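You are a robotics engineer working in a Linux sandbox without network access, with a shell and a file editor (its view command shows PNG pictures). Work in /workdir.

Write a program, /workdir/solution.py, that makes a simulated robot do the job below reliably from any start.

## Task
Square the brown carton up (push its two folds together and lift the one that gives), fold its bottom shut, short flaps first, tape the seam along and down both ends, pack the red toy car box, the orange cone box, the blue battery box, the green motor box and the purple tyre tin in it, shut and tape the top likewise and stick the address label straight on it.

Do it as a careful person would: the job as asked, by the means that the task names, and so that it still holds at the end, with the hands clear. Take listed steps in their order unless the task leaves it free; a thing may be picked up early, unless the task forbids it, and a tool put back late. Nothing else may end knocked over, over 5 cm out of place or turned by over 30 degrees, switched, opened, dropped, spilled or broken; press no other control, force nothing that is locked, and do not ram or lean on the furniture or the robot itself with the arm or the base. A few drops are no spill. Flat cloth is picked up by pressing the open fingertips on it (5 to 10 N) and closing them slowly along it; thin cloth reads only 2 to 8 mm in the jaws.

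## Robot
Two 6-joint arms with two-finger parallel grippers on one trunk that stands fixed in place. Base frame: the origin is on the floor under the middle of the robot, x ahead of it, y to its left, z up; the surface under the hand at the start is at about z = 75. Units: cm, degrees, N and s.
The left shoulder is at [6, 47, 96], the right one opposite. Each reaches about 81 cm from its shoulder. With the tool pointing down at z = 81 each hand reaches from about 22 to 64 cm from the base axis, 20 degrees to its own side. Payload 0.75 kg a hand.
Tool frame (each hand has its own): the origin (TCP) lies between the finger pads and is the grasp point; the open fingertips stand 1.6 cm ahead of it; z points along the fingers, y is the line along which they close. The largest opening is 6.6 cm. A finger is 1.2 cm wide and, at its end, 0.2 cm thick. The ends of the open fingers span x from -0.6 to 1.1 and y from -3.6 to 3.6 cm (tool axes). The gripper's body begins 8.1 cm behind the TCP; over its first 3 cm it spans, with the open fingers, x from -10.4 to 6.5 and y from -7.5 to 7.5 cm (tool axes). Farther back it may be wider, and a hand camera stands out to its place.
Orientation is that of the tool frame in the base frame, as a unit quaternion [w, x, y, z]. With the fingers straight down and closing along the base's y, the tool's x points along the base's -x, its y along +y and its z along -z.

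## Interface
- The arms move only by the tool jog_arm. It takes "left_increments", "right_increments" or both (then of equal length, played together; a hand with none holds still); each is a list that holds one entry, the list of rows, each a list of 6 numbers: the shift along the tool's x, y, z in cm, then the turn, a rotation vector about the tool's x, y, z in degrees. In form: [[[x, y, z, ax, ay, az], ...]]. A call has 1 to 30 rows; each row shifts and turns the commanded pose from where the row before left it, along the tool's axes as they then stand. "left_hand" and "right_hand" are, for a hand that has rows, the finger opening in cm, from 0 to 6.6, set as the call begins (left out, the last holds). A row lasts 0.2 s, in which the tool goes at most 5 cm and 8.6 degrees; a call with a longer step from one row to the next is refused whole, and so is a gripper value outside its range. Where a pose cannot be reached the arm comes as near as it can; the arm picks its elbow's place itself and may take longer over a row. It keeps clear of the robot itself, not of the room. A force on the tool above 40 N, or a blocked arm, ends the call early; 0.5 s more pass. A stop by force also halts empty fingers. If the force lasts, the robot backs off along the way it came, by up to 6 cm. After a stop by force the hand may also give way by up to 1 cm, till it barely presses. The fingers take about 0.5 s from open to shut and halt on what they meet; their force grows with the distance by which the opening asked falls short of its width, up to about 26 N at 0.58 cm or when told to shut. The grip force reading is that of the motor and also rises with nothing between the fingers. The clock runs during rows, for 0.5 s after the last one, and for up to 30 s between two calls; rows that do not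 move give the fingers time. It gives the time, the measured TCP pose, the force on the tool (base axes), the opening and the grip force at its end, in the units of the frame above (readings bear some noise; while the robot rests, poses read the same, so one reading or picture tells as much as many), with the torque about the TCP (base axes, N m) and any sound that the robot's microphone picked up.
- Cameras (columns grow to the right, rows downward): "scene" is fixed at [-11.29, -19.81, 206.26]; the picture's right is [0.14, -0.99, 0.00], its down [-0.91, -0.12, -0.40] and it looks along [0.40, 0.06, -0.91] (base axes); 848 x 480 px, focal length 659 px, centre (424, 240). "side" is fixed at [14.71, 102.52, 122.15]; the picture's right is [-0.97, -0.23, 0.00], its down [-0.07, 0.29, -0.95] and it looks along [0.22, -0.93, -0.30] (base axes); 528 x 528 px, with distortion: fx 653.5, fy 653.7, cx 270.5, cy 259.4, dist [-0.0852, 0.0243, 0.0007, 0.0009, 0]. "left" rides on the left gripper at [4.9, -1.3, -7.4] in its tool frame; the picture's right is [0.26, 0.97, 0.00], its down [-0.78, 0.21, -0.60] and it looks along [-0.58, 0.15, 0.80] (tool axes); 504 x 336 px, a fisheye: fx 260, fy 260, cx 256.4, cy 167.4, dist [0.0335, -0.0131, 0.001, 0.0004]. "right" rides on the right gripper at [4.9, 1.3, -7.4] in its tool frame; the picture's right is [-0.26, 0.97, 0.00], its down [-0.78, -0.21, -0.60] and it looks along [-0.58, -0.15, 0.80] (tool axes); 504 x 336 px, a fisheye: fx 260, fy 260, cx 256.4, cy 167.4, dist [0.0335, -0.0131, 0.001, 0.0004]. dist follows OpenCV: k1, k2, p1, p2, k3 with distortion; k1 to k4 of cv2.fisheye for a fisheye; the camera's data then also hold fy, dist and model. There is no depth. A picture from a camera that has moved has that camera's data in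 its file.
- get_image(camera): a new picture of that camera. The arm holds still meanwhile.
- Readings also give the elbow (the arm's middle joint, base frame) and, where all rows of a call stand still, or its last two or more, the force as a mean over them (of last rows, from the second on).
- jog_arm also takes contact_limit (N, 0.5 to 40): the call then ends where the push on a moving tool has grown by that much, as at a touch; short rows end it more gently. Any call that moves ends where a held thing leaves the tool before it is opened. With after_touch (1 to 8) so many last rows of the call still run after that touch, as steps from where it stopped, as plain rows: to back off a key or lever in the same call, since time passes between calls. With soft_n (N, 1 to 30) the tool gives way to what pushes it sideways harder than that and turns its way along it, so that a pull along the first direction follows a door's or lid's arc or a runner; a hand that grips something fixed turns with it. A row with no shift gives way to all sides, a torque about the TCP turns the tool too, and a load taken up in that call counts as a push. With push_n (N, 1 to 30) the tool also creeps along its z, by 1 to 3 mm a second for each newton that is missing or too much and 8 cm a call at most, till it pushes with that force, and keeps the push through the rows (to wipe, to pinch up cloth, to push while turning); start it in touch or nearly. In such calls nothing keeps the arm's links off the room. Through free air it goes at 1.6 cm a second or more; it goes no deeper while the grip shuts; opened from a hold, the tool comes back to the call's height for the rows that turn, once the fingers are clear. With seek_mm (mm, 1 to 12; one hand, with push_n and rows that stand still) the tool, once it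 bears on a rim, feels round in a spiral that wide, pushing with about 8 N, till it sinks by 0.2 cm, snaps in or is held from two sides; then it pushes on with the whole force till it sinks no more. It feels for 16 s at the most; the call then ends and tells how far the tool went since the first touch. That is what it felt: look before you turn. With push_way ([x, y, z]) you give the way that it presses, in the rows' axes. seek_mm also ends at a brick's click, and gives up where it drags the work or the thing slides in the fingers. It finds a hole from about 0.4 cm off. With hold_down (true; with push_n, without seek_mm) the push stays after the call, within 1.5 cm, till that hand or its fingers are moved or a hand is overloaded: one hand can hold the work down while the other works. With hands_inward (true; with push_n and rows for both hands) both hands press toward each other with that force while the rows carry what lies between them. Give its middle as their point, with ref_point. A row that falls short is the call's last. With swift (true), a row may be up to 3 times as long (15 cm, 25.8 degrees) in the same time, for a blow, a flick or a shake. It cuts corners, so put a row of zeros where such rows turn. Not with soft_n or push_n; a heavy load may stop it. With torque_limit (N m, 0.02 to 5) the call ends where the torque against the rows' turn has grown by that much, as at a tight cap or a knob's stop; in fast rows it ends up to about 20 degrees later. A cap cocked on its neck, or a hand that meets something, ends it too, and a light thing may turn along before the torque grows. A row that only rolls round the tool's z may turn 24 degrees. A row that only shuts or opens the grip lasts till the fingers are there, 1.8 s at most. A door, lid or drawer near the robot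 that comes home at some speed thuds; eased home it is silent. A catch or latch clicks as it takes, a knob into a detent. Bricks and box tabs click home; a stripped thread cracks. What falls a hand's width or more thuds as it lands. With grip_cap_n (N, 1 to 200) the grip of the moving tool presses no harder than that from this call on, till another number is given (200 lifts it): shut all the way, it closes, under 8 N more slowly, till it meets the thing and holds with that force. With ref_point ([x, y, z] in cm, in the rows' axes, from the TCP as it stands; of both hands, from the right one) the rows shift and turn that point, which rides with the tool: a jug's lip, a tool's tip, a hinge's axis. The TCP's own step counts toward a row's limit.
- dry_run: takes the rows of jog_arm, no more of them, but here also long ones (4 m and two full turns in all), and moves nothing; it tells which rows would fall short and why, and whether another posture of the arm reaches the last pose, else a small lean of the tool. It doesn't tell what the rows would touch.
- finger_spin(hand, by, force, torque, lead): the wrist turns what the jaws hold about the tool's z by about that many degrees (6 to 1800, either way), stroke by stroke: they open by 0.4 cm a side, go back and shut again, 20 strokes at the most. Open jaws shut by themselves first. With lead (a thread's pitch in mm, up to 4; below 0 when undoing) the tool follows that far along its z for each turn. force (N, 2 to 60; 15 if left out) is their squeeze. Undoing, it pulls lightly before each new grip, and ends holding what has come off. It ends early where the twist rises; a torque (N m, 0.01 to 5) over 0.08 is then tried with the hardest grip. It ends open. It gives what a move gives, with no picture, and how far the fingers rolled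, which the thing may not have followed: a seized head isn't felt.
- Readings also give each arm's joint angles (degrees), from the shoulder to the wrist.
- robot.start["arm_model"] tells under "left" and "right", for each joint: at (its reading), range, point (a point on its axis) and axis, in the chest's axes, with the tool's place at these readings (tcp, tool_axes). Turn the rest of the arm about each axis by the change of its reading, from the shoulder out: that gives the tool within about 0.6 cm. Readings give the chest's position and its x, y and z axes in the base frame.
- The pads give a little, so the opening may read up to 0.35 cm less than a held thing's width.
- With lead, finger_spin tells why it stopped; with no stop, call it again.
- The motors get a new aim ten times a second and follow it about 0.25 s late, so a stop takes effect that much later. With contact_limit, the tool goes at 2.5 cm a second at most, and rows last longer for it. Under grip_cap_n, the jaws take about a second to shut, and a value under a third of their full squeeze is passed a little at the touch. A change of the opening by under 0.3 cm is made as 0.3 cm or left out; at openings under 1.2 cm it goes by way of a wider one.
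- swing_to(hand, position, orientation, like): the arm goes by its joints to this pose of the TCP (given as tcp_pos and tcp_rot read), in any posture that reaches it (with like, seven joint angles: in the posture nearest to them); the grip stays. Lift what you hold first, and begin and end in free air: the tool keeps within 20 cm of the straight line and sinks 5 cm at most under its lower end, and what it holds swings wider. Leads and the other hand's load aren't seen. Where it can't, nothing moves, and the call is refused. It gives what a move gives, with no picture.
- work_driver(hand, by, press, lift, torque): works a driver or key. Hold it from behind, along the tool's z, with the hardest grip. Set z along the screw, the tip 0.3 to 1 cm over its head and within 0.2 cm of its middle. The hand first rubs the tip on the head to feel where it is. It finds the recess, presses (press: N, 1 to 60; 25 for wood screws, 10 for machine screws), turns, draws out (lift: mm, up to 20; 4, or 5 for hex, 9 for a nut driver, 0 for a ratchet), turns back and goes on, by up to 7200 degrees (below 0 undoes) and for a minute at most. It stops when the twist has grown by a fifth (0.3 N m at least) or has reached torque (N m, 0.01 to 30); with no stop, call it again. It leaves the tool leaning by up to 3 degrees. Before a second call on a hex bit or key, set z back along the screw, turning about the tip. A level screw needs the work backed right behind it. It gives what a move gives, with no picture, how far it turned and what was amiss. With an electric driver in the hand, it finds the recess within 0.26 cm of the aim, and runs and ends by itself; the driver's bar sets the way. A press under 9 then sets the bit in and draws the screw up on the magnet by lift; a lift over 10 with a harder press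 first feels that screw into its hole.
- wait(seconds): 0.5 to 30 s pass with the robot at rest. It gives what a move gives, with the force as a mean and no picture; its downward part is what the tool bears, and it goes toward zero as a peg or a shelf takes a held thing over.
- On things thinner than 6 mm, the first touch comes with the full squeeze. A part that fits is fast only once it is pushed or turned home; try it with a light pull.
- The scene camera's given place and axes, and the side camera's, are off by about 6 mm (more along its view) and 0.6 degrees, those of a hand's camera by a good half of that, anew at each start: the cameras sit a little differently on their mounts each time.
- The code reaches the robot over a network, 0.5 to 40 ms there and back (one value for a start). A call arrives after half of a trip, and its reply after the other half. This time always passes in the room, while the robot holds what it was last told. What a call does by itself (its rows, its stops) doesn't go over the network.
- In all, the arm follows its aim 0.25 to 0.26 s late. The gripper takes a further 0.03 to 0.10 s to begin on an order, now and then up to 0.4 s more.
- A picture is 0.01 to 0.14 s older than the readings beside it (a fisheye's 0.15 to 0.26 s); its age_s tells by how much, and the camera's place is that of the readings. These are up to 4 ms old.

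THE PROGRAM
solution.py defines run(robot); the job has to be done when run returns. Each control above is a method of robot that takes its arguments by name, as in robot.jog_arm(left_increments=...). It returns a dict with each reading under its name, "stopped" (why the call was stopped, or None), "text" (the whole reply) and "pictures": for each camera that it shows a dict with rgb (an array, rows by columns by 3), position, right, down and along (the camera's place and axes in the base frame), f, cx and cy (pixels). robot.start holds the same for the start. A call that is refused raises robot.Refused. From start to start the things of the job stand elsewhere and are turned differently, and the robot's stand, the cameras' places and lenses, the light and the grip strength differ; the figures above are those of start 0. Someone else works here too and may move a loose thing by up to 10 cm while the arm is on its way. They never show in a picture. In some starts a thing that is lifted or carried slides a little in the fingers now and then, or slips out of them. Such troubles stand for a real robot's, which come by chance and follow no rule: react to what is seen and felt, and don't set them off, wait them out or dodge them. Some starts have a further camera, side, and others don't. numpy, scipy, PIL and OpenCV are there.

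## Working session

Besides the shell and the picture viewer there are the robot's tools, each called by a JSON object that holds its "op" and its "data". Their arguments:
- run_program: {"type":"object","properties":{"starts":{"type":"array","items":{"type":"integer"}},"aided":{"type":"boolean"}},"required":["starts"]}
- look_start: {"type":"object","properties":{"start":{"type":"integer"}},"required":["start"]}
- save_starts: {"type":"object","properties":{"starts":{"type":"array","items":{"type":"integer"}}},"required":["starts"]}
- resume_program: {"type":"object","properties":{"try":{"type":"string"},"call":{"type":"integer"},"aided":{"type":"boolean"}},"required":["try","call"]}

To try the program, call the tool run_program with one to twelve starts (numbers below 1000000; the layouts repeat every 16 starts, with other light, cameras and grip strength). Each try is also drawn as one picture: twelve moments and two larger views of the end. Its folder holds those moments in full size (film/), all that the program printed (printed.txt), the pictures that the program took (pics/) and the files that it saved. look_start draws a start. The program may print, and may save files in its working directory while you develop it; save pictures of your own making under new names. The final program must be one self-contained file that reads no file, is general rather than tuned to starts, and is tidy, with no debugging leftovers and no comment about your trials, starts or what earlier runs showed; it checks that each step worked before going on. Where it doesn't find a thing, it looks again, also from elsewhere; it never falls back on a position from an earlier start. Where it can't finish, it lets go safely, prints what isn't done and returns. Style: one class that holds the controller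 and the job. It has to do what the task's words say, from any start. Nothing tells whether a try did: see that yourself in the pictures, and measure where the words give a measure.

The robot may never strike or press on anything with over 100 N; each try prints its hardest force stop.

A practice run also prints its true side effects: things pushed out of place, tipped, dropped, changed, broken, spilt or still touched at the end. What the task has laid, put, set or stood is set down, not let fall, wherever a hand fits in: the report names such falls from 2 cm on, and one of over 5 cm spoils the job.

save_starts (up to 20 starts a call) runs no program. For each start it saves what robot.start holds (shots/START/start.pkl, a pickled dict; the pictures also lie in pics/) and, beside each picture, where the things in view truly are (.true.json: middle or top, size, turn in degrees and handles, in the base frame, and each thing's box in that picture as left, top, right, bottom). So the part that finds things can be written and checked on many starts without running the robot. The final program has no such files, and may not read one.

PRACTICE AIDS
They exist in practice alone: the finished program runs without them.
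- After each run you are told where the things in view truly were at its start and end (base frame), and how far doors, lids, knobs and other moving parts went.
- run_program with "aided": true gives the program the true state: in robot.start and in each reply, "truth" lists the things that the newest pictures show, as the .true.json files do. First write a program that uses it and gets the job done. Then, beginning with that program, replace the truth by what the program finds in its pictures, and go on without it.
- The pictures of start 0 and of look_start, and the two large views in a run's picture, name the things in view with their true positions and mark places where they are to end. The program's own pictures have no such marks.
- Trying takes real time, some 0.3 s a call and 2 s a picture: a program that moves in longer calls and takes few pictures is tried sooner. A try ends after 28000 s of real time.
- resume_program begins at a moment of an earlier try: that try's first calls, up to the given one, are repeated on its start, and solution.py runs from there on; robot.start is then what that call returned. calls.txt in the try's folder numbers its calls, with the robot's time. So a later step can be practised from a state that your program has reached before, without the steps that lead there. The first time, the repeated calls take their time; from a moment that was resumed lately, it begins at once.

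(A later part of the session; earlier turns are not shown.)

```bash
cd /workdir; cat p/00_geo.py p/10_see.py
```

```text
"""Squares a flat carton up, folds and tapes its bottom, packs it, shuts and tapes its top and labels it.

Lengths are in cm and angles in degrees. A pose is a pair of a position and a matrix whose columns are the axes.
"""
import cv2
import numpy as np
from scipy.optimize import least_squares, minimize
from scipy.spatial.transform import Rotation

X, Y, Z = np.eye(3)
SIDE = {'left': 1, 'right': -1}
TABLE = 75.0


# ---------------------------------------------------------------- geometry

def vec(*values):
    return np.array(values, float)


def unit(v):
    return np.asarray(v, float) / np.linalg.norm(v)


def sin(angle):
    return np.sin(np.radians(angle))


def cos(angle):
    return np.cos(np.radians(angle))


def spin(vector):
    """The rotation that a rotation vector stands for."""
    return Rotation.from_rotvec(vector, degrees=True).as_matrix()


def turn(axis, angle):
    return spin(unit(axis) * angle)


def spin_of(axes):
    return Rotation.from_matrix(axes).as_rotvec(degrees=True)


def heading(v):
    return np.degrees(np.arctan2(v[1], v[0]))


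def frame(z, y):
    """Axes with this z, and with y as near to the given one as can be."""
    z = unit(z)
    x = unit(np.cross(y, z))
    return np.column_stack([x, np.cross(z, x), z])


def pointing(azimuth, dip, roll=0):
    """Tool axes that point along an azimuth and dip under the level; at roll 0 the hand's camera is underneath."""
    return turn(Z, azimuth) @ frame([cos(dip), 0, -sin(dip)], Y) @ turn(Z, roll)


DOWN = pointing(0, 90)
WEDGE = pointing(0, 78, 90)


def tip_at(point, axes, across=0.0):
    """The pose that puts the fingertips' middle, or a spot so far along the jaws' line, at the point."""
    return point - axes @ (TIP + across * Y), axes


def shifted(pose, by):
    return pose[0] + by, pose[1]


def pushing(pose, force):
    """The pose together with the force that the hand is to exert there."""
    return pose[0], pose[1], np.asarray(force, float)


def blend(a, b, t):
    force = sum(share * pose[2] for share, pose in ((1 - t, a), (t, b)) if len(pose) > 2) + np.zeros(3)
    return a[0] + (b[0] - a[0]) * t, a[1] @ spin(spin_of(a[1].T @ b[1]) * t), force


def block(low, high, pitch=1.5):
    """Points on the faces of a box."""
    lines = [np.linspace(a, b, int(np.ceil((b - a) / pitch)) + 1) for a, b in zip(low, high)]
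    points = np.stack(np.meshgrid(*lines), -1).reshape(-1, 3)
    return points[(np.isclose(points, low) | np.isclose(points, high)).any(1)]


# ---------------------------------------------------------------- the arms

LIMITS = vec((-175, -104, 8, -175, 4, -175), (175, 70, 178, 175, 126, 175))
FRICTION = vec(0.14, 0.60, 0.43, 0.14, 0.22, 0.18)      # lag of each joint behind its command
FRICTION_PER_LOAD = vec(0, 0.06, 0, 0.1, 0, 0)
SAG_PER_LOAD = vec(0, 0.2, 0.11, 0.48, 0.25, 0)
GIVE = vec(0.3, 0.3, 0.2, 0.8, 0.6, 3.3)                # how far each joint gives way to a torque of 1 N m
TIP = vec(0.25, 0, 1.6)                                 # the middle of the fingertips, in the tool's axes
BODY = [block((-3.3, -7.5, -10), (3.3, 7.5, -7.8)), block((3.5, -2.9, -9), (6.4, 2.9, -6.8)),
        block((-10.8, -2.2, -14), (-6, 2.2, -10)), block((-3, -3, -23), (3, 3, -10))]


def hand_parts(pose, opening):
    """Points on each of the fingers, the gripper's rail, its camera, its motor and the wrist."""
    fingers = [[(0.25 + x * (0.85 + 0.3 * back), y * (opening / 2 + outer * (0.2 + 0.42 * back)), 1.6 - back)
                for back in range(9) for x in (-1, 0, 1) for outer in (0, 1)] for y in (-1, 1)]
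    return [part @ pose[1].T + pose[0] for part in fingers + BODY]


def hand_points(pose, opening=6.6):
    return np.vstack(hand_parts(pose, opening))


def shoulder(hand):
    return vec(6, 47 * SIDE[hand], 96)


def links(hand, q):
    """The tool's pose at these joint angles, and each joint's point and axis."""
    sign, base = -SIDE[hand], shoulder(hand)
    out = vec(cos(sign * q[0]), sin(sign * q[0]), 0)
    across = vec(-out[1], out[0], 0)
    elbow = base + 30.59 * (out * sin(q[1] + 11.2) + Z * cos(q[1] + 11.2))
    fore = out * sin(q[1] + q[2]) + Z * cos(q[1] + q[2])
    wrist = elbow + 30 * fore
    bend = turn(fore, sign * q[3]) @ across
    z = turn(bend, q[4]) @ fore
    pose = wrist + 20 * z, frame(z, turn(z, sign * q[5]) @ bend)
    return (pose, np.array([base, base, elbow, wrist, wrist, wrist]),
            np.array([sign * Z, across, across, sign * fore, bend, sign * z]))


def forward(hand, q):
    return links(hand, q)[0]


def inverse(hand, pose):
    """The joint angles that give this pose, or None where it is too far off."""
    (point, axes), sign = pose[:2], -SIDE[hand]
    z, y = axes[:, 2], axes[:, 1]
    reach = point - 20 * z - shoulder(hand)
    span = np.linalg.norm(reach)
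    if not 5 < span < 60.5:
        return None
    out = unit(reach * (1, 1, 0))
    across = vec(-out[1], out[0], 0)
    upper = np.degrees(np.arctan2(reach @ out, reach[2]) - np.arccos((30.59 ** 2 + span ** 2 - 900) / (61.18 * span)))
    fore = (reach - 30.59 * (out * sin(upper) + Z * cos(upper))) / 30
    under = np.cross(across, fore)
    roll = heading((z @ under, z @ across))
    bend = across * cos(roll) - under * sin(roll)
    return vec(sign * heading(out), upper - 11.2, heading((fore[2], fore @ out)) % 360 - upper + 11.2, sign * roll,
               np.degrees(np.arccos(np.clip(z @ fore, -1, 1))), sign * heading((bend @ y, np.cross(bend, y) @ z)))


def leeway(hand, pose, offset=0):
    """How far the nearest joint is from its limit at this pose; negative where the pose is out of reach."""
    q = inverse(hand, pose)
    return -99.0 if q is None else np.min((q - offset - LIMITS) * ((1,), (-1,)))


def easiest(hand, poses):
    """The first of the poses that is well within the joints' limits, or else the one that is most so."""
    return max(poses, key=lambda pose: min(leeway(hand, pose), 15))


def aloft(roll):
    """A pose in which the right hand is high enough to turn the tape gun round."""
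    return forward('right', vec(10, -5, 75, 0, 110, roll))


def lead(hand, q, way, forces=()):
    """What the joints' commands must be ahead by, against friction and weight and to exert forces at points of the tool."""
    (point, axes), points, pins = links(hand, q)

    def torques(where, force):
        return (np.cross(where - points, force / 100) * pins).sum(1)

    load = sum(torques(middle, -9.81 * mass * Z) * (np.arange(6) < count)
               for middle, mass, count in (((points[1] + points[2]) / 2, 0.9, 2), ((points[2] + points[3]) / 2, 0.8, 3),
                                           (point - 10 * axes[:, 2], 0.9, 6)))
    return ((FRICTION + FRICTION_PER_LOAD * np.abs(load)) * way - SAG_PER_LOAD * load
            + GIVE * sum(torques(point + axes @ where, force) for where, force in forces))


# ---------------------------------------------------------------- cameras

def pixel(camera, points):
    """Where points fall in a camera's picture."""
    local = (np.asarray(points, float) - camera['position']) @ camera['axes']
    k = camera.get('dist')
    if camera.get('model') == 'fisheye':
        radius = np.hypot(local[..., 0], local[..., 1]) + 1e-9
        angle = np.arctan2(radius, local[..., 2])
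        bent = angle * (1 + k[0] * angle ** 2 + k[1] * angle ** 4 + k[2] * angle ** 6 + k[3] * angle ** 8)
        flat = local[..., :2] * (np.where(angle < 1.4, bent, 9) / radius)[..., None]
    else:
        flat = local[..., :2] / np.maximum(local[..., 2:], 1)
        if k is not None:
            square = (flat ** 2).sum(-1, keepdims=True)
            flat = flat * (1 + k[0] * square + k[1] * square ** 2)
    return flat * (camera['f'], camera.get('fy', camera['f'])) + (camera['cx'], camera['cy'])


def nudged(camera, error):
    """The camera moved by three lengths and turned by three angles, along and about its own axes."""
    return {**camera, 'position': camera['position'] + camera['axes'] @ error[:3],
            'axes': camera['axes'] @ spin(error[3:])}


def grid(middle, axes, half, scale):
    """Points on a rectangle, scale to a cm: columns run along the first axis, rows along the second."""
    a, b = np.meshgrid(*[np.arange(-round(h * scale), round(h * scale) + 1) / scale for h in half])
    return middle + a[..., None] * axes[:, 0] + b[..., None] * axes[:, 1]


def sample(camera, points, image=None):
    """The picture's colours, or those of an image like it, at a grid of points."""
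    at = pixel(camera, points).astype('float32')
    return cv2.remap(camera['rgb'] if image is None else image, at[..., 0], at[..., 1], cv2.INTER_LINEAR)


def cast(camera, points, origin, normal=Z):
    """Where the camera's rays through the points meet a plane whose normal points toward it."""
    rays = points - camera['position']
    return camera['position'] + rays * (((origin - camera['position']) @ normal) / np.minimum(rays @ normal, -0.5))[..., None]


# ---------------------------------------------------------------- colours and outlines

WOOD = vec(1.116, 1, 0.719)                             # the table's colour, which serves as a white balance
COLOURS = {'red': (0, 18, 0.42, 9), 'orange': (40, 19, 0.55, 9), 'blue': (-108, 25, 0.35, 9),
           'green': (145, 35, 0.3, 9), 'purple': (-62, 25, 0.35, 9), 'brown': (46, 13, 0.2, 0.7),
           'amber': (21, 38, 0.55, 9),
           'grey': (-127, 45, 0.07, 0.3), 'yellow': (75, 22, 0.17, 0.7)}    # hue, its leeway, least and most chroma


def balance(views):
    """What a camera's colours must be multiplied by, going by the bare wood in its pictures."""
    plane = grid(vec(48, -5, TABLE), np.eye(3), (20, 60), 1)
    logs = np.log(np.vstack([sample(seen, plane, cv2.blur(seen['rgb'], (3, 3))).reshape(-1, 3) for seen in views]) + 0.5)
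    ratios = logs[logs[:, 1] > 3.7] - logs[logs[:, 1] > 3.7, 1:2]
    ratios = ratios[(np.abs(ratios - np.log(WOOD)) < (0.25, 1, 0.2)).all(1)]
    wood = np.percentile(ratios, 20, axis=0)
    for _ in range(8):
        wood = np.median(ratios[np.abs(ratios[:, 0] - wood[0]) < 0.04], axis=0)
    return WOOD / np.exp(wood)


def tint(rgb, gains):
    """Hue, chroma and the brightness beside that of wood and card; glare changes neither of the first two."""
    red, green, blue = cv2.split(cv2.GaussianBlur((rgb * gains).astype('float32'), (0, 0), 0.7))
    hue, chroma = heading((red - green, green - blue)), np.hypot(red - green, green - blue)
    light = (red + green + blue) / 3 + 2
    level = np.percentile(np.append(light[(np.abs(hue - 60) < 22) & (chroma > 0.2 * light) & (light > 30)], 90), 65)
    return hue, chroma / np.minimum(light, level), light / level


def likeness(seen, colour):
    """From 1 for the colour down to -1 for another; greys, as of the robot or of print, hardly count."""
    hue, chroma, light = seen['tint']
    if colour == 'white':
        depth = np.minimum((light - 1.2) / 0.35, (0.2 - chroma / light) / 0.06)
    else:
        middle, slack, least, most = COLOURS[colour]
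        depth = np.minimum((slack - np.abs((hue - middle + 180) % 360 - 180)) / 6,
                           np.minimum(chroma - least, most - chroma) / (0.25 * least))
    other = np.interp(chroma / np.maximum(light, 1) ** 2, (0.15, 0.25), (0.25, 1))
    return ((np.clip(0.5 + depth / 2, 0, 1) * (1 + other) - other) * seen['clear']).astype('float32')


def unhidden(seen, solids):
    """1 for the pixels that none of the convex solids covers, else 0."""
    mask = np.ones(seen['rgb'].shape[:2], 'uint8')
    for points in solids:
        cv2.fillConvexPoly(mask, cv2.convexHull(np.round(pixel(seen, points)).astype('int32')), 0)
    return mask


def corners(low, high):
    return block(low, high, 1000)


def slab(length, width, low, high):
    return corners((-length / 2, -width / 2, low), (length / 2, width / 2, high))


def drum(radius, low, high):
    return np.array([(radius * cos(a), radius * sin(a), z) for a in range(0, 360, 20) for z in (low, high)])


def spot(place):
    """The pose on the table that a place, which is x, y and a heading, stands for."""
    return vec(place[0], place[1], TABLE), turn(Z, place[2])


def within(place, points):
    """Points given in the axes of a place, in the base's."""
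    middle, axes = spot(place)
    return middle + np.asarray(points, float) @ axes.T


def outline(camera, solids, plane):
    """How much of each cell of a grid the convex solids cover, as the camera sees them."""
    mask, cell = np.zeros(plane.shape[:2], 'uint8'), np.array([plane[0, 1], plane[1, 0]]) - plane[0, 0]
    normal = unit(np.cross(*cell))
    for points in solids:
        flat = (cast(camera, points, plane[0, 0], normal) - plane[0, 0]) @ cell.T / (cell[0] @ cell[0])
        cv2.fillConvexPoly(mask, cv2.convexHull(np.round(flat * 16).astype('int32')), 255, cv2.LINE_AA, 4)
    return mask.astype('float32') / 255


def rim(mask, width):
    return cv2.dilate(mask, np.ones((2 * width + 1,) * 2, 'uint8')) - mask


def search(seen, colour, solids, middle, reach, headings, scale=3):
    """The place within reach of the middle where the solids best cover a patch of the colour."""
    points = np.vstack(solids)
    height, radius = TABLE + points[:, 2].mean(), np.ceil(np.linalg.norm(np.ptp(points, axis=0)) * 0.7 + 2)
    middle, reach = vec(*middle[:2], height), np.broadcast_to(reach, 2)
    weights = sample(seen, grid(middle, np.eye(3), reach + radius, scale), likeness(seen, colour))
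    plane, best = grid(middle, np.eye(3), (radius, radius), scale), []
    for angle in headings:
        mask = outline(seen, [within((*middle[:2], angle), points) for points in solids], plane)
        _, score, _, at = cv2.minMaxLoc(cv2.matchTemplate(weights, mask - 0.7 * rim(mask, scale), cv2.TM_CCORR))
        best.append((score, *(middle[:2] + vec(*at) / scale - reach), angle))
    return vec(*max(best)[1:])


def fit(views, colour, model, guess, steps, scale=6):
    """Adjusts the figures that shape and place a model's solids till their outline covers the colour in all views.

    Gives the figures, a score in square cm, and the share of the outline that shows the colour in the best view.
    """
    points, layers = np.vstack(model(guess)), []
    middle = (points.min(0) + points.max(0)) / 2
    for seen in views:
        axes = frame(seen['position'] - middle, seen['axes'][:, 1])
        flat = (cast(seen, points, middle, axes[:, 2]) - middle) @ axes
        plane = grid(middle, axes, np.minimum(np.abs(flat).max(0)[:2] + 4, 45), scale)
        layers.append((seen, plane, sample(seen, plane, likeness(seen, colour))))

    def cost(change):
        shapes = model(guess + change * steps)
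        return 0.02 * change @ change - sum(np.vdot(outline(seen, shapes, plane), weights)
                                            for seen, plane, weights in layers) / scale ** 2

    change = np.zeros(len(guess))
    for size in (1, -0.5, 0.25):
        simplex = change + size * np.vstack([0 * change, np.eye(len(change))])
        change = minimize(cost, change, method='Nelder-Mead',
                          options={'initial_simplex': simplex, 'xatol': 0.03, 'fatol': 1}).x
    figures = guess + change * steps
    masks = [(outline(seen, model(figures), plane), weights) for seen, plane, weights in layers]
    return figures, -cost(change), max(np.vdot(mask, weights > 0) / (max(np.vdot(mask, weights != 0), mask.sum() / 2) + 1)
                                       for mask, weights in masks)


def match(views, looks, around, reach, turned):
    """Like fit, for the place of a thing with these looks that is within reach of a place and turned by so much at most."""
    colour, solids = looks
    headings = around[2] + np.linspace(-turned, turned, 2 * round(turned / 7) + 1)
    return max((fit(views, colour, lambda at: [within(at, points) for points in solids],
                    search(seen, colour, solids, around, reach, headings), vec(0.5, 0.5, 4)) for seen in views),
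               key=lambda result: result[1])


def apart(a, b):
    return np.linalg.norm(a[:2] - b[:2])


# ---------------------------------------------------------------- the things

GOODS = {'red box': (8.5, 4.0, 3.6), 'orange box': (7.0, 4.2, 3.2), 'blue box': (6.0, 3.1, 3.6),
         'green box': (5.0, 3.6, 3.0), 'purple tin': (4.9, 4.9, 3.6)}
SLOTS = {'red box': (2.8, 2.4), 'orange box': (-2.8, 3.15), 'blue box': (2.6, 3.6),      # along the seam and across it
         'green box': (2.6, -3.6), 'purple tin': (-2.8, -3.7)}
LOOKS = {'carton': ('brown', [slab(25.4, 37.2, 0.2, 0.8)]),      # colour, and the solids that have it
         'tray': ('grey', [slab(23, 24, 0.2, 1.1)]),
         'label': ('white', [slab(11.4, 7.6, 7.48, 7.52)]),
         'tape gun': ('red', [drum(3.7, 5.3, 5.4), corners((-19.3, -4.0, 1.8), (-6.1, -2.0, 4.0))]),
         **{name: (name.split()[0], [drum(length / 2, 0.2, 0.2 + height) if length == width
                                     else slab(length, width, 0.2, 0.2 + height)])
            for name, (length, width, height) in GOODS.items()}}
BULK = {'platform': [corners((-42, -62, 0), (17.5, 62, 8.3))],   # solids to keep clear of, if not those above
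        'table': [corners((42, -70, 0), (90, 70, 12)), corners((49, -70, 0), (90, 70, 27)), corners((29, 28, 0), (90, 70, 15))],
        'label': [slab(11.4, 7.6, 0, 7.6), slab(12, 12, 0, 7.6) + 2.6 * X],
        'tape gun': [slab(10.8, 6, 0, 5.5), slab(6, 10.8, 0, 5.5), slab(8.8, 8.8, 0, 5.5),
                     corners((-19.5, -4.2, 0), (0, -1.8, 4.2)), corners((-8.5, -4, 0), (0, 1.5, 1)),
                     corners((0, -7.2, 0), (11.8, 0, 5.5))]}
MARKS = {'carton': [((x, y, z), (2, 2)) for x in (-12.5, 12.5) for y, z in ((18.4, 0.7), (-18.4, 0.9), (3.6, 1))]
                   + [((x, 3.6, 1.1), (2.3, 2)) for x in (-5, 5)],      # level patches to recognise, and half sizes
         'tray': [((x, y, 0.9), (2, 2)) for x in (-11, 11) for y in (-11.5, 11.5)],
         'label': [((x, 0, 7.5), (2.5, 3.4)) for x in (-3, 3)],
         'tape gun': [((0, 0, 5.4), (4, 4))],
         **{name: [((0, 0, 0.4 + height), vec(length, width) * (0.35 if length == width else 0.45))]
            for name, (length, width, height) in GOODS.items()}}

GUN_GRASP, GUN_MIDDLE, ROLLER = vec(-8.4, -3, 3.4), vec(0, -1, 2.9), vec(10.5, -5.7, 2.9)      # in the gun's axes
GUN = [drum(5.3, 0.5, 5.3), LOOKS['tape gun'][1][1],                                         # roll, handle and tape
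       np.array([(x, y, z) for x, y in ((5, 1.3), (9.4, -6.6), (9.8, -6.8)) for z in (0.5, 5.3)])]

UPRIGHT = np.eye(3)                                     # the carton's own x runs along its seam, z to its upper end
LYING = np.column_stack([Y, -Z, -X])
OPEN, SHUT = (0, 0, 0, 0), (90, 90, 90, 90)             # angles of an end's far, near, left and right flap
RIM = 4.65                                              # from the carton's middle to its short flaps' hinges


def panels(axes, upper, lower, square=90):
    """The walls and flaps of the carton with these axes, about its middle."""
    sheets = []
    for index, (out, apart, half, high) in enumerate(((X, 11.3, 7.5, RIM), (-X, 11.3, 7.5, RIM),
                                                      (Y, 7.8, 11, 5.1), (-Y, 7.8, 11, 5.1))):
        hinges = [out * apart + np.outer((-half, half), np.cross(Z, out)) + end * high * Z for end in (1, -1)]
        sheets.append(np.vstack(hinges))
        for hinge, end, angle in zip(hinges, (1, -1), (upper[index], lower[index])):
            sheets.append(np.vstack([hinge, hinge + 7.65 * (end * Z * cos(angle) - out * sin(angle))]))
    shear = np.column_stack([X, vec(cos(square), sin(square), 0), Z])
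    return np.array(sheets) @ (axes @ shear).T


def resting(sheets):
    return sheets - sheets[..., 2].min() * Z


def recognise(reference, seen, middle, axes, half, reach, scale=5):
    """The pixel at which a level patch of the reference picture shows in another picture, or None."""
    distance = np.linalg.norm(middle - seen['position'])
    if distance > 65 or not np.all(np.abs(pixel(seen, middle) / (seen['cx'], seen['cy']) - 1) < 1):
        return None
    pattern = sample(reference, grid(middle, axes, half, scale))
    scores = cv2.matchTemplate(sample(seen, grid(middle, axes, np.add(half, reach), scale)),
                               cv2.GaussianBlur(pattern, (0, 0), distance / 100), cv2.TM_CCOEFF_NORMED)
    _, best, _, (column, row) = cv2.minMaxLoc(scores)
    if best < 0.72 or not (0 < row < scores.shape[0] - 1 and 0 < column < scores.shape[1] - 1):
        return None
    at = [index + (a - c) / (2 * (a - 2 * b + c) - 1e-6)
          for index, (a, b, c) in ((column, scores[row, column - 1:column + 2]), (row, scores[row - 1:row + 2, column]))]
    return pixel(seen, middle + axes[:, :2] @ (at - (vec(*scores.shape[::-1]) - 1) / 2) / scale)
```

```bash
cd /workdir; cat p/20_move.py p/25_cal.py p/30_square.py
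```

```text
class Packer:
    """Controls the robot and does the job."""

    def __init__(self, robot):
        self.robot, self.last = robot, robot.start
        self.offset = {hand: np.zeros(6) for hand in SIDE}       # true joint angles less their readings
        self.camera_error = {name: np.zeros(6) for name in ('scene', *SIDE)}
        self.way = {hand: np.zeros(6) for hand in SIDE}          # the way in which each joint last went
        self.aim, self.sent, self.mount = {}, {}, {}
        self.load = {hand: np.zeros((0, 3)) for hand in SIDE}    # points on what a hand holds, in its axes
        self.weight = {hand: [] for hand in SIDE}                # where and with what force it bears that
        self.contact = dict.fromkeys(SIDE, TIP)                  # where it exerts forces
        self.held = {}                                           # what a hand holds, and how to put it down
        self.place = {'platform': np.zeros(3)}
        self.looks, self.gun_home = dict(LOOKS), None
        self.gains = {name: np.ones(3) for name in self.camera_error}
        for hand in SIDE:
            point, axes = self.aim[hand] = self.pose(hand)
            seen = robot.start['pictures'][hand]
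            self.mount[hand] = (axes.T @ (seen['position'] - point),
                                axes.T @ np.column_stack([seen['right'], seen['down'], seen['along']]))
            self.rebase(hand)

    # ------------------------------------------------------------ moving

    def reading(self, hand):
        return np.delete(np.array(self.last[hand + '_joint angles'], float), 2)

    def pose(self, hand):
        return forward(hand, self.reading(hand) + self.offset[hand])

    def tip(self, hand, across=0.0):
        """Where the fingertips' middle is, or a spot so far along the jaws' line."""
        point, axes = self.pose(hand)
        return point + axes @ (TIP + across * Y)

    def lag(self, hand):
        """How far the hand is from where it was sent."""
        return self.pose(hand)[0] - self.aim[hand][0]

    def opening(self, hand):
        return self.last[hand + '_opening']

    def rebase(self, hand):
        """Takes the hand to be free, so that the next move makes up for what it is off by."""
        q = self.reading(hand)
        self.sent[hand] = forward(hand, q + lead(hand, q, self.way[hand], self.weight[hand]))

    def plan(self, hand, poses):
        """For each pose the joints' ways and the command that gets the hand there."""
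        steps, before, way = [], inverse(hand, self.aim[hand]), self.way[hand]
        for pose in poses:
            q = inverse(hand, pose)
            if leeway(hand, pose, self.offset[hand]) < 1 or np.abs(q - before).max() > 90:
                raise RuntimeError(f'the {hand} hand cannot reach {np.round(pose[0])}')
            way, before = np.clip(way + (q - before) / 0.1, -1, 1), q
            q = q - self.offset[hand]
            forces = [*self.weight[hand], (self.contact[hand], pose[2])]
            steps.append((pose, way, forward(hand, q + lead(hand, q, way, forces))))
        return steps

    def go(self, left=None, right=None, step=3.0, angle=7.0, touching=(), **options):
        """Moves the hands together along straight lines through their poses; tells whether nothing stopped them.

        Hands that push, or are touching something, keep their command, and so go on pressing.
        """
        routes = {hand: route if isinstance(route, list) else [route]
                  for hand, route in (('left', left), ('right', right)) if route is not None}
        tracks = {hand: [self.aim[hand]] for hand in routes}
        for index in range(max(map(len, routes.values()))):
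            legs = {hand: (tracks[hand][-1], route[min(index, len(route) - 1)]) for hand, route in routes.items()}
            count = 1 + int(max(max(np.linalg.norm(b[0] - a[0]) / step, np.linalg.norm(spin_of(a[1].T @ b[1])) / angle,
                                    np.linalg.norm(blend(a, b, 1)[2] - blend(a, b, 0)[2]) / 3)
                                for a, b in legs.values()) - 1e-6)
            for hand, (a, b) in legs.items():
                tracks[hand] += [blend(a, b, (i + 1) / count) for i in range(count)]
        plans = {hand: self.plan(hand, track[1:]) for hand, track in tracks.items()}
        rows = {hand: [] for hand in plans}
        for steps in zip(*plans.values()):
            legs = {hand: (self.sent[hand], command) for hand, (_, _, command) in zip(plans, steps)}
            count = 1 + int(max(max(np.linalg.norm(b[0] - a[0]) / 4.9, np.linalg.norm(spin_of(a[1].T @ b[1])) / 8.5)
                                for a, b in legs.values()))
            if len(next(iter(rows.values()))) + count > 30 and not self.send(rows, options):
                return False
            for hand, state in zip(plans, steps):
                poses = [blend(*legs[hand], i / count) for i in range(count + 1)]
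                rows[hand] += [np.r_[a[1].T @ (b[0] - a[0]), spin_of(a[1].T @ b[1])].tolist() for a, b in zip(poses, poses[1:])]
                self.aim[hand], self.way[hand], self.sent[hand] = state
        if not self.send(rows, options):
            return False
        for hand in plans:
            if hand not in touching and not self.aim[hand][2].any():
                self.rebase(hand)
        return True

    def send(self, rows, options):
        """Plays the rows and empties them."""
        self.last = self.robot.jog_arm(**{hand + '_increments': [list(rows[hand])] for hand in rows}, **options)
        stopped = self.last['stopped'] or any(np.linalg.norm(self.lag(hand)) > 9 for hand in rows)
        for hand in rows:
            rows[hand].clear()
            if stopped:
                self.aim[hand] = self.pose(hand)
                self.rebase(hand)
        return not stopped

    def move(self, left=None, right=None, **options):
        """Like go, for moves that nothing should stop."""
        if not self.go(left, right, **options):
            raise RuntimeError('an arm was stopped on its way')

    def grip(self, hand, opening, rows=4, **options):
        self.move(**{hand: [self.aim[hand]] * rows, hand + '_hand': opening}, **options)

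    def touch(self, hand, pose, way=-Z, most=3.0, needed=True, firm=0.5):
        """Feels from a pose along a way till the hand is held back; tells how far from the pose that is."""
        for depth in np.arange(0.6, most, 0.5):
            self.move(**{hand: shifted(pose, depth * way)}, step=0.5, touching=[hand])
            if -self.lag(hand) @ way > firm:
                return (self.pose(hand)[0] - pose[0]) @ way
        if needed:
            raise RuntimeError(f'the {hand} hand feels nothing at {np.round(pose[0])}')
        return most

    def gaps(self, points, ignored=()):
        """For each solid around, how far each point lies outside it in x, y and z."""
        for name in self.place.keys() - set(ignored):
            middle, axes = spot(self.place[name])
            local = (points - middle) @ axes
            for solid in BULK.get(name) or [np.vstack(self.looks[name][1])]:
                yield np.maximum(solid.min(0) - (0, 0, 99) - local, local - solid.max(0))

    def room(self, points, *ignored):
        """The least distance from the points to the things around; negative where they are inside one."""
        return min((np.linalg.norm(np.maximum(gap, 0), axis=1) + np.minimum(gap.max(1), 0)).min()
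                   for gap in self.gaps(points, ignored))

    def deficit(self, hand, pose):
        """How much higher the hand and its load would have to be to pass clear over everything."""
        points = np.vstack([hand_points(pose), self.load[hand] @ pose[1].T + pose[0]])
        return 2 + max(np.max(-gap[gap[:, :2].max(1) < 1.5, 2], initial=TABLE - points[:, 2].min())
                       for gap in self.gaps(points))

    def route(self, hand, goal):
        """Poses that take the hand to the goal by its joints, raised where something is in the way."""
        if leeway(hand, goal) < 0:
            raise RuntimeError(f'the {hand} hand cannot reach {np.round(goal[0])}')
        start = self.aim[hand]
        ends = [shifted(pose, max(0, self.deficit(hand, pose)) * Z) for pose in (start, goal)]
        a, b = [inverse(hand, high if leeway(hand, high) > 0 else low) for high, low in zip(ends, (start, goal))]
        fine = [forward(hand, q) for q in np.linspace(a, b, 40)]
        cost = np.cumsum([0] + [max(np.linalg.norm(v[0] - u[0]) / 4.0, np.linalg.norm(spin_of(u[1].T @ v[1])) / 7.0,
                                    np.abs(b - a).max() / 39 / 10.0) for u, v in zip(fine, fine[1:])])
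        share = np.interp(np.linspace(0, cost[-1], int(cost[-1]) + 2), cost, np.linspace(0, 1, 40))
        poses = [forward(hand, a + (b - a) * t) for t in share]
        need = np.maximum([self.deficit(hand, pose) for pose in poses], 0)
        index = np.arange(len(need))
        lift = np.maximum((need - 1.5 * np.abs(index - index[:, None])).max(1), 0)
        return [shifted(pose, up * Z) for pose, up in zip(poses, lift)] + [goal]

    def travel(self, left=None, right=None, **options):
        """Takes hands through free air to poses that can be come down on."""
        goals = {'left': left, 'right': right}
        self.move(**{hand: self.route(hand, goal) for hand, goal in goals.items() if goal is not None},
                  step=4.5, angle=8.0, **options)

    def park(self, *hands):
        """Draws the hands, or both, back over the robot's own platform, out of the scene camera's view."""
        self.travel(**{hand: (vec(8, 29 * SIDE[hand], 104), pointing(-90 * SIDE[hand], 80)) for hand in hands or SIDE})

    # ------------------------------------------------------------ taking pictures

    def look(self, name):
        """A new picture, with the camera's true place."""
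        if name in SIDE:
            self.last = self.robot.wait(seconds=0.5)
        seen = dict(self.robot.get_image(camera=name)['pictures'][name], name=name)
        seen['told'] = np.array(seen['position'], float), np.column_stack([seen['right'], seen['down'], seen['along']])
        seen['tint'] = tint(seen['rgb'], self.gains[name])
        seen['readings'] = {hand: self.reading(hand) for hand in SIDE}
        seen = self.placed(seen, self.offset, self.camera_error)
        parts = []
        for hand in SIDE:
            pose, joints, _ = links(hand, self.reading(hand) + self.offset[hand])
            if name == hand:
                parts += hand_parts(pose, self.opening(hand))[:2]
            elif name == 'scene':
                ball = drum(4, -3, 3)
                parts += hand_parts(pose, self.opening(hand)) + [np.vstack([joints[i] + ball, joints[i + 1] + ball]) for i in (1, 2)]
        return {**seen, 'clear': unhidden(seen, parts)}

    def placed(self, seen, offset, camera_error):
        """The picture with the place that its camera has, given these errors of the joints and the cameras."""
        name, (point, axes) = seen['name'], seen['told']
        if name in SIDE:
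            tool, tool_axes = forward(name, seen['readings'][name] + offset[name])
            point, axes = tool + tool_axes @ self.mount[name][0], tool_axes @ self.mount[name][1]
        return nudged({**seen, 'position': point, 'axes': axes}, camera_error[name])

    def viewpoint(self, hand, target, axes, distance):
        """The pose with these axes in which the hand's camera sees the target beyond the fingers."""
        return target - axes @ (distance * unit([-0.4, 0.1 * SIDE[hand], 0.91]) + self.mount[hand][0]), axes


    def vantage(self, hand, target, toward, distance):
        """A free pose in which the hand's camera sees the target from as near to a direction as can be."""
        poses = [self.viewpoint(hand, target, pointing(azimuth, dip, roll), distance)
                 for azimuth in range(-180, 180, 15) for dip in (30, 45, 60, 75) for roll in range(-135, 136, 45)]
        for pose in sorted(poses, key=lambda pose: -(pose[0] + pose[1] @ self.mount[hand][0]) @ toward):
            if leeway(hand, pose) > 15 and self.deficit(hand, pose) <= 0:
                return pose
        raise RuntimeError(f'the {hand} hand cannot look at {np.round(target)}')
    # ------------------------------------------------------------ finding things

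    def find(self, name, views, reach=12, turned=20):
        """Looks for a thing around its place in these pictures; tells whether it shows there."""
        place, _, share = match(views, self.looks[name], self.place[name], reach, turned)
        if share > 0.5:
            self.place[name] = place
        return share > 0.5

    def seek(self, name, views, reach=12, turned=20):
        """Finds a thing in these pictures, or else farther off and from elsewhere; gives the pictures that showed it."""
        for toward in ((0, 0, 1), (-1, 0, 1), (0, 1, 1), (0, -1, 1), None):
            if self.find(name, views, reach, turned):
                return views
            if toward is None:
                raise RuntimeError(f'the {name} is not to be seen')
            hand, reach, turned = 'left' if self.place[name][1] > -5 else 'right', np.maximum(reach, 20), max(turned, 45)
            self.park()
            views = [self.look('scene')]
            self.travel(**{hand: self.vantage(hand, spot(self.place[name])[0], unit(toward), 45), hand + '_hand': 6.6})
            views.append(self.look(hand))

    def confirm(self, name):
        """Makes sure from above that a thing has not been moved since it was found."""
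        views, before = [self.look('scene')], self.place[name]
        colour, solids = self.looks[name]
        place, score, _ = match(views, self.looks[name], before, 12, 14)
        gain = score - fit(views, colour, lambda at: [within(at, points) for points in solids], before, vec(0.01, 0.01, 0.05))[1]
        self.say('confirm', apart(place, before), gain, cams=())
        if apart(place, before) > 1.5 and gain > 40:
            self.place[name] = place
            raise RuntimeError(f'the {name} has been moved')

    def take_stock(self, overview):
        """Finds the table's edge and the things of the job."""
        plane = grid(vec(35, -5, TABLE), np.eye(3), (22, 55), 4)
        wood = np.percentile(sample(overview, plane, likeness(overview, 'yellow')), 75, axis=0)
        self.place['table'] = vec(plane[0, np.argmin(np.cumsum(wood - 0.3)), 0], 0, 0)
        for name, middle, reach, turned in (('carton', (45, -15), (20, 30), 45), ('purple tin', (42, 10), (24, 35), 0),
                                            ('label', (55, 5), (22, 35), 40), ('tape gun', (48, -48), (20, 22), 50)):
            self.place[name] = vec(*middle, 0)
            self.seek(name, [overview], reach, turned)
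        for name in GOODS:
            self.place[name] = self.place['purple tin']
            self.seek(name, [overview], 22, 90)
        self.place['tray'] = np.mean([self.place[name] for name in GOODS], axis=0) * (1, 1, 0)
        self.seek('tray', [overview], 8, 90)

    def get_bearings(self):
        """Finds the things, and learns where the hands and the cameras truly are."""
        for _ in range(3):
            self.park()
            self.gains['scene'] = balance([self.look('scene')])
            overview, views = self.look('scene'), []
            self.take_stock(overview)
            for hand, share, tilts in (
                    ('left', 0.3, ((0, 40, -120), (-60, 60, 0), (-120, 40, -120), (30, 40, 120), (-90, 40, 120), (0, 60, -60))),
                    ('right', 0.7, ((60, 60, 0), (90, 60, -60), (0, 45, 120), (-30, 60, -120), (120, 40, 120), (90, 40, -120)))):
                target = spot((1 - share) * self.place['tray'] + share * self.place['carton'])[0]
                for tilt in tilts:
                    pose = self.viewpoint(hand, target, pointing(*tilt), 34)
                    if leeway(hand, pose) > 4 and self.deficit(hand, pose) < 0:
                        self.travel(**{hand: pose})
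                        views.append(self.look(hand))
                self.gains[hand] = balance([seen for seen in views if seen['name'] == hand])
                self.park(hand)
            if self.calibrate(overview, views):
                return self.take_stock(self.look('scene'))
        raise RuntimeError('the cameras do not agree')

    def calibrate(self, overview, views):
        """Finds the errors of joints and cameras that make the views agree with the overview; tells whether they do."""
        spreads = np.r_[[1.2, 0.6, 0.8, 2.5, 1.6, 0.8] * 2, [0.5, 0.5, 0.8, 0.5, 0.5, 0.5], [0.3] * 12]
        marks = [(pixel(overview, within(self.place[name], point)), within(self.place[name], point), name, half)
                 for name in MARKS for point, half in MARKS[name]]
        first = np.array([mark[1] for mark in marks])

        def arranged(errors):
            parts = (errors * spreads).reshape(5, 6)
            offset, camera_error = dict(zip(SIDE, parts)), dict(zip(('scene', *SIDE), parts[2:]))
            scene, *hands = [self.placed(seen, offset, camera_error) for seen in (overview, *views)]
            rays = (first - overview['position']) @ overview['axes'] @ scene['axes'].T
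            return offset, camera_error, scene, hands, cast(scene, scene['position'] + rays, first)

        def misses(errors):
            *_, hands, points = arranged(errors)
            return np.vstack([pixel(seen, points[list(found)]) - np.reshape(list(found.values()), (-1, 2))
                              for seen, found in zip(hands, sightings)])

        def residuals(errors):
            miss = misses(errors) / tolerance
            square = (miss ** 2).sum(1, keepdims=True) + 1e-9
            return np.append(2 * miss * np.sqrt(np.log1p(square) / square), errors)

        errors = np.zeros(len(spreads))
        for reach, tolerances in ((6, (12, 4)), (2, (2,)), (1, (1.5,))):
            _, _, scene, hands, points = arranged(errors)
            sightings = [{index: at for index, (point, (_, _, name, half)) in enumerate(zip(points, marks))
                          if (at := recognise(scene, seen, point, turn(Z, self.place[name][2]), half, reach)) is not None}
                         for seen in hands]
            for tolerance in tolerances:
                errors = least_squares(residuals, errors, ftol=1e-4).x
        self.offset, self.camera_error = arranged(errors)[:2]
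        for hand in SIDE:
            self.aim[hand] = self.pose(hand)
        owners = np.repeat([seen['name'] for seen in views], [len(found) for found in sightings])
        good = np.linalg.norm(misses(errors), axis=1) < 2
        return all(good[owners == hand].sum() >= max(12, 0.6 * (owners == hand).sum()) for hand in SIDE)

    # ------------------------------------------------------------ the carton's state

    def note(self, axes, upper, lower):
        """Takes the carton to stand with these axes, turned by its heading, and with its flaps at these angles."""
        self.attitude, self.upper, self.lower = axes, upper, lower
        self.looks['carton'] = 'brown', list(resting(panels(axes, upper, lower)))

    def body(self, place=None, axes=None):
        """The pose of the carton's middle, as it is or as it would rest at a place with these axes."""
        middle, level = spot(self.place['carton'] if place is None else place)
        axes = self.attitude if axes is None else axes
        return middle - panels(axes, self.upper, self.lower)[..., 2].min() * Z, level @ axes

    def at(self, along, across, high):
        """The point so far along the carton's seam, across it and above its upper short flaps' hinges."""
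        middle, axes = self.body()
        return middle + axes @ vec(along, across, RIM + high)

    def finger(self, point, axes, across=0.0):
        """The pose for a fingertip at such a point, with tool axes given in the carton's."""
        return tip_at(self.at(*point), self.body()[1] @ axes, across)

    def stand_back(self):
        """Takes the hands to where their cameras see the carton from its sides; gives all cameras' pictures."""
        target = spot(self.place['carton'])[0] + 8 * Z
        self.travel(**{hand: easiest(hand, [self.viewpoint(hand, target, pointing(-azimuth * SIDE[hand], dip), 40)
                                            for dip in (42, 55) for azimuth in (90, 105)]) for hand in SIDE},
                    left_hand=6.6, right_hand=6.6)
        return [self.look(name) for name in ('scene', *SIDE)]

    def find_carton(self):
        """Finds the opened carton from above and from its sides; gives the angle between its walls."""
        views = self.seek('carton', self.stand_back())
        figures, score, share = fit(views, 'brown', lambda at: within(at, resting(panels(self.attitude, self.upper, self.lower, at[3]))),
                                    np.append(self.place['carton'], 88), vec(0.4, 0.4, 2, 3))
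        self.place['carton'] = figures[:3]
        self.say('square', figures, score, share, cams=())
        return figures[3]

    # ------------------------------------------------------------ squaring the carton

    def stop_pose(self, place, along, inward, high, lean=26):
        """The left hand's pose with its shut fingers at the flat carton's left fold."""
        return tip_at(within(place, (along, 19.2 - inward, high + 0.25)), turn(Z, place[2]) @ pointing(-90, 90 - lean, 180))

    def lift_pose(self, place, along, inward, high, lean=14):
        """The right hand's pose with the pad of its outer finger at the flat carton's right fold."""
        return tip_at(within(place, (along, inward - 18.5, high)), turn(Z, place[2]) @ turn(X, lean) @ DOWN, -3.3)

    def make_room(self):
        """Slides the flat carton to where it lies straight and both its folds can be got at."""
        sheet = block((-12.7, -18.6, 0.5), (12.7, 18.6, 0.5))

        def merit(place):
            hands = [hand_points(self.stop_pose(place, -3, -1, 0.3), 0), hand_points(self.lift_pose(place, -3, -1.5, 0.3))]
            return (3 * min(self.room(np.vstack([within(place, sheet), *hands]), 'carton'), 2) - 0.3 * abs(place[2])
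                    - 0.2 * abs(place[0] - near) - max(near - place[0], 0) - 0.1 * abs(place[1] + 17))

        near = max(42, self.place['table'][0] + 13)
        for _ in range(4):
            above = self.viewpoint('right', spot(self.place['tape gun'])[0] - 8 * X, pointing(45, 70), 40)
            self.travel(right=above)
            views = [self.look('scene'), self.look('right')]
            self.seek('tape gun', views)
            self.seek('carton', views)
            now = self.place['carton']
            best = max((vec(near + x, y, angle) for x in (0, 2) for y in range(-30, -5) for angle in (-8, 0, 8)), key=merit)
            if merit(now) > merit(best) - 1.5:
                return
            press = [tip_at(within(place, (-2, -4, 1)), turn(Z, place[2]) @ DOWN) for place in np.linspace(now, best, 6)]
            self.travel(right=shifted(press[0], 2 * Z), right_hand=6.6)
            sink = -(self.touch('right', press[0]) + 1.0) * Z
            self.move(right=[shifted(pose, sink) for pose in press], step=0.8, angle=3, touching=['right'])
            self.move(right=shifted(press[-1], 5 * Z), step=1)

    def square_up(self):
        """Pushes the two folds together, lifts the right one and takes it over till the walls stand square."""
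        for height in (0.8, 0.65, 0.95, 0.5, 0.8):
            self.make_room()
            if self.raise_fold(self.place['carton'], height):
                return
        raise RuntimeError('the carton does not open')

    def raise_fold(self, place, height):
        """One go at it, with the right fingertip so high against its fold; tells whether the carton gave."""
        def left(inward, high, lean=26):
            return self.stop_pose(place, -3, inward, high + level['left'], lean)

        def right(inward, high, lean=14):
            return self.lift_pose(place, -3, inward, high + level['right'], lean)

        def follow(*angles):
            squeeze = np.interp(angles, (2, 10, 25, 45, 70, 90), (0.5, 2.1, 2.1, 1.2, 0.7, 0.3))
            self.move(left=[left(np.interp(a, (2, 10, 45, 90), (-0.3, 0.6, 0.3, -0.5)), np.interp(a, (60, 78), (-0.3, 3)),
                                 np.interp(a, (60, 82), (26, 36))) for a in angles],
                      right=[right(first + 15 * (1 - cos(a)) + more, height - 0.5 + 15 * sin(a) - np.interp(a, (25, 60), (0, 1.3)),
                                   np.interp(a, (30, 90), (14, 4))) for a, more in zip(angles, squeeze)],
                      step=0.7, touching=SIDE)

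        def span():
            return np.linalg.norm(self.tip('left') - self.tip('right', -3.3))

        level = dict.fromkeys(SIDE, 0)
        self.travel(left=left(-1, 4), right=right(-1.5, 4), left_hand=0, right_hand=6.6)
        self.move(left=left(-1, 1.5), right=right(-1.5, 1.5), step=1)
        level['left'], level['right'] = -self.touch('left', left(-1, 0)), -self.touch('right', right(-1.5, 0))
        self.move(left=left(-0.8, 0), right=right(-1.5, height), step=0.5)
        self.move(left=left(-0.3, -0.3), right=right(-0.6, height), step=0.4, touching=SIDE)
        first = self.touch('right', right(-0.6, height), turn(Z, place[2]) @ Y, 3.5, needed=False) - 0.6
        flat = span()
        self.say('at folds', level, first, flat)
        if first < 2:
            follow(*range(4, 17, 2))
            follow(*range(19, 38, 3))
            self.say('pushed', span() - flat)
        if first >= 2 or not 0.8 < flat - span() < 4.5 or self.lag('right') @ Y > -0.4:
            self.move(left=[left(-0.8, 0)] * 2 + [left(-1, 5)], right=[right(1, 2), right(-1.5, 2), right(-1.5, 5)], step=0.7)
            return False
        follow(*range(40, 62, 3))
        follow(*range(64, 92, 3))
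        self.say('arc')
        top = vec(*self.tip('right', 3.3)[:2], TABLE + 15.75 + level['right'])
        self.move(right=pushing(tip_at(top, turn(Z, place[2]) @ turn(X, -4) @ DOWN, 3.3), (0, 3, -19)), angle=2)
        self.move(left=[left(-2, 5, 36), left(-6, 12, 36)], step=1.5)
        self.say('held')
        self.place['carton'] = vec(*within(place, (0, 7.6 + first, 0))[:2], place[2])
        self.note(LYING, OPEN, OPEN)
        return True

    def lock_square(self):
        """Folds in the left short flap, which keeps the walls square."""
        place = self.place['carton']

        def push(angle, out=0.5):
            point = (-4.65 - 5.5 * cos(angle) - out * sin(angle), 11.3 - 5.5 * sin(angle) + out * cos(angle), 8)
            return tip_at(within(place, point), turn(Z, place[2]) @ pointing(-30, 20))

        self.travel(left=shifted(push(-20), 5 * Y + 4 * Z))
        self.move(left=push(-20))
        self.move(left=[pushing(push(angle), np.interp(angle, (0, 35), (0, 4)) * vec(sin(angle), -cos(angle), 0))
                        for angle in range(-10, 101, 10)], step=1)
        self.say('flap')
        self.move(left=[push(70), push(30, 1.5), shifted(push(-20), 3 * Y + 2 * Z), shifted(push(-20), 5 * Y + 7 * Z)], step=1.5)
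        self.move(right=[shifted(self.aim['right'], up * Z) for up in (0, 1, 6)], step=1)
        self.note(LYING, (48, 0, 0, 0), OPEN)
```

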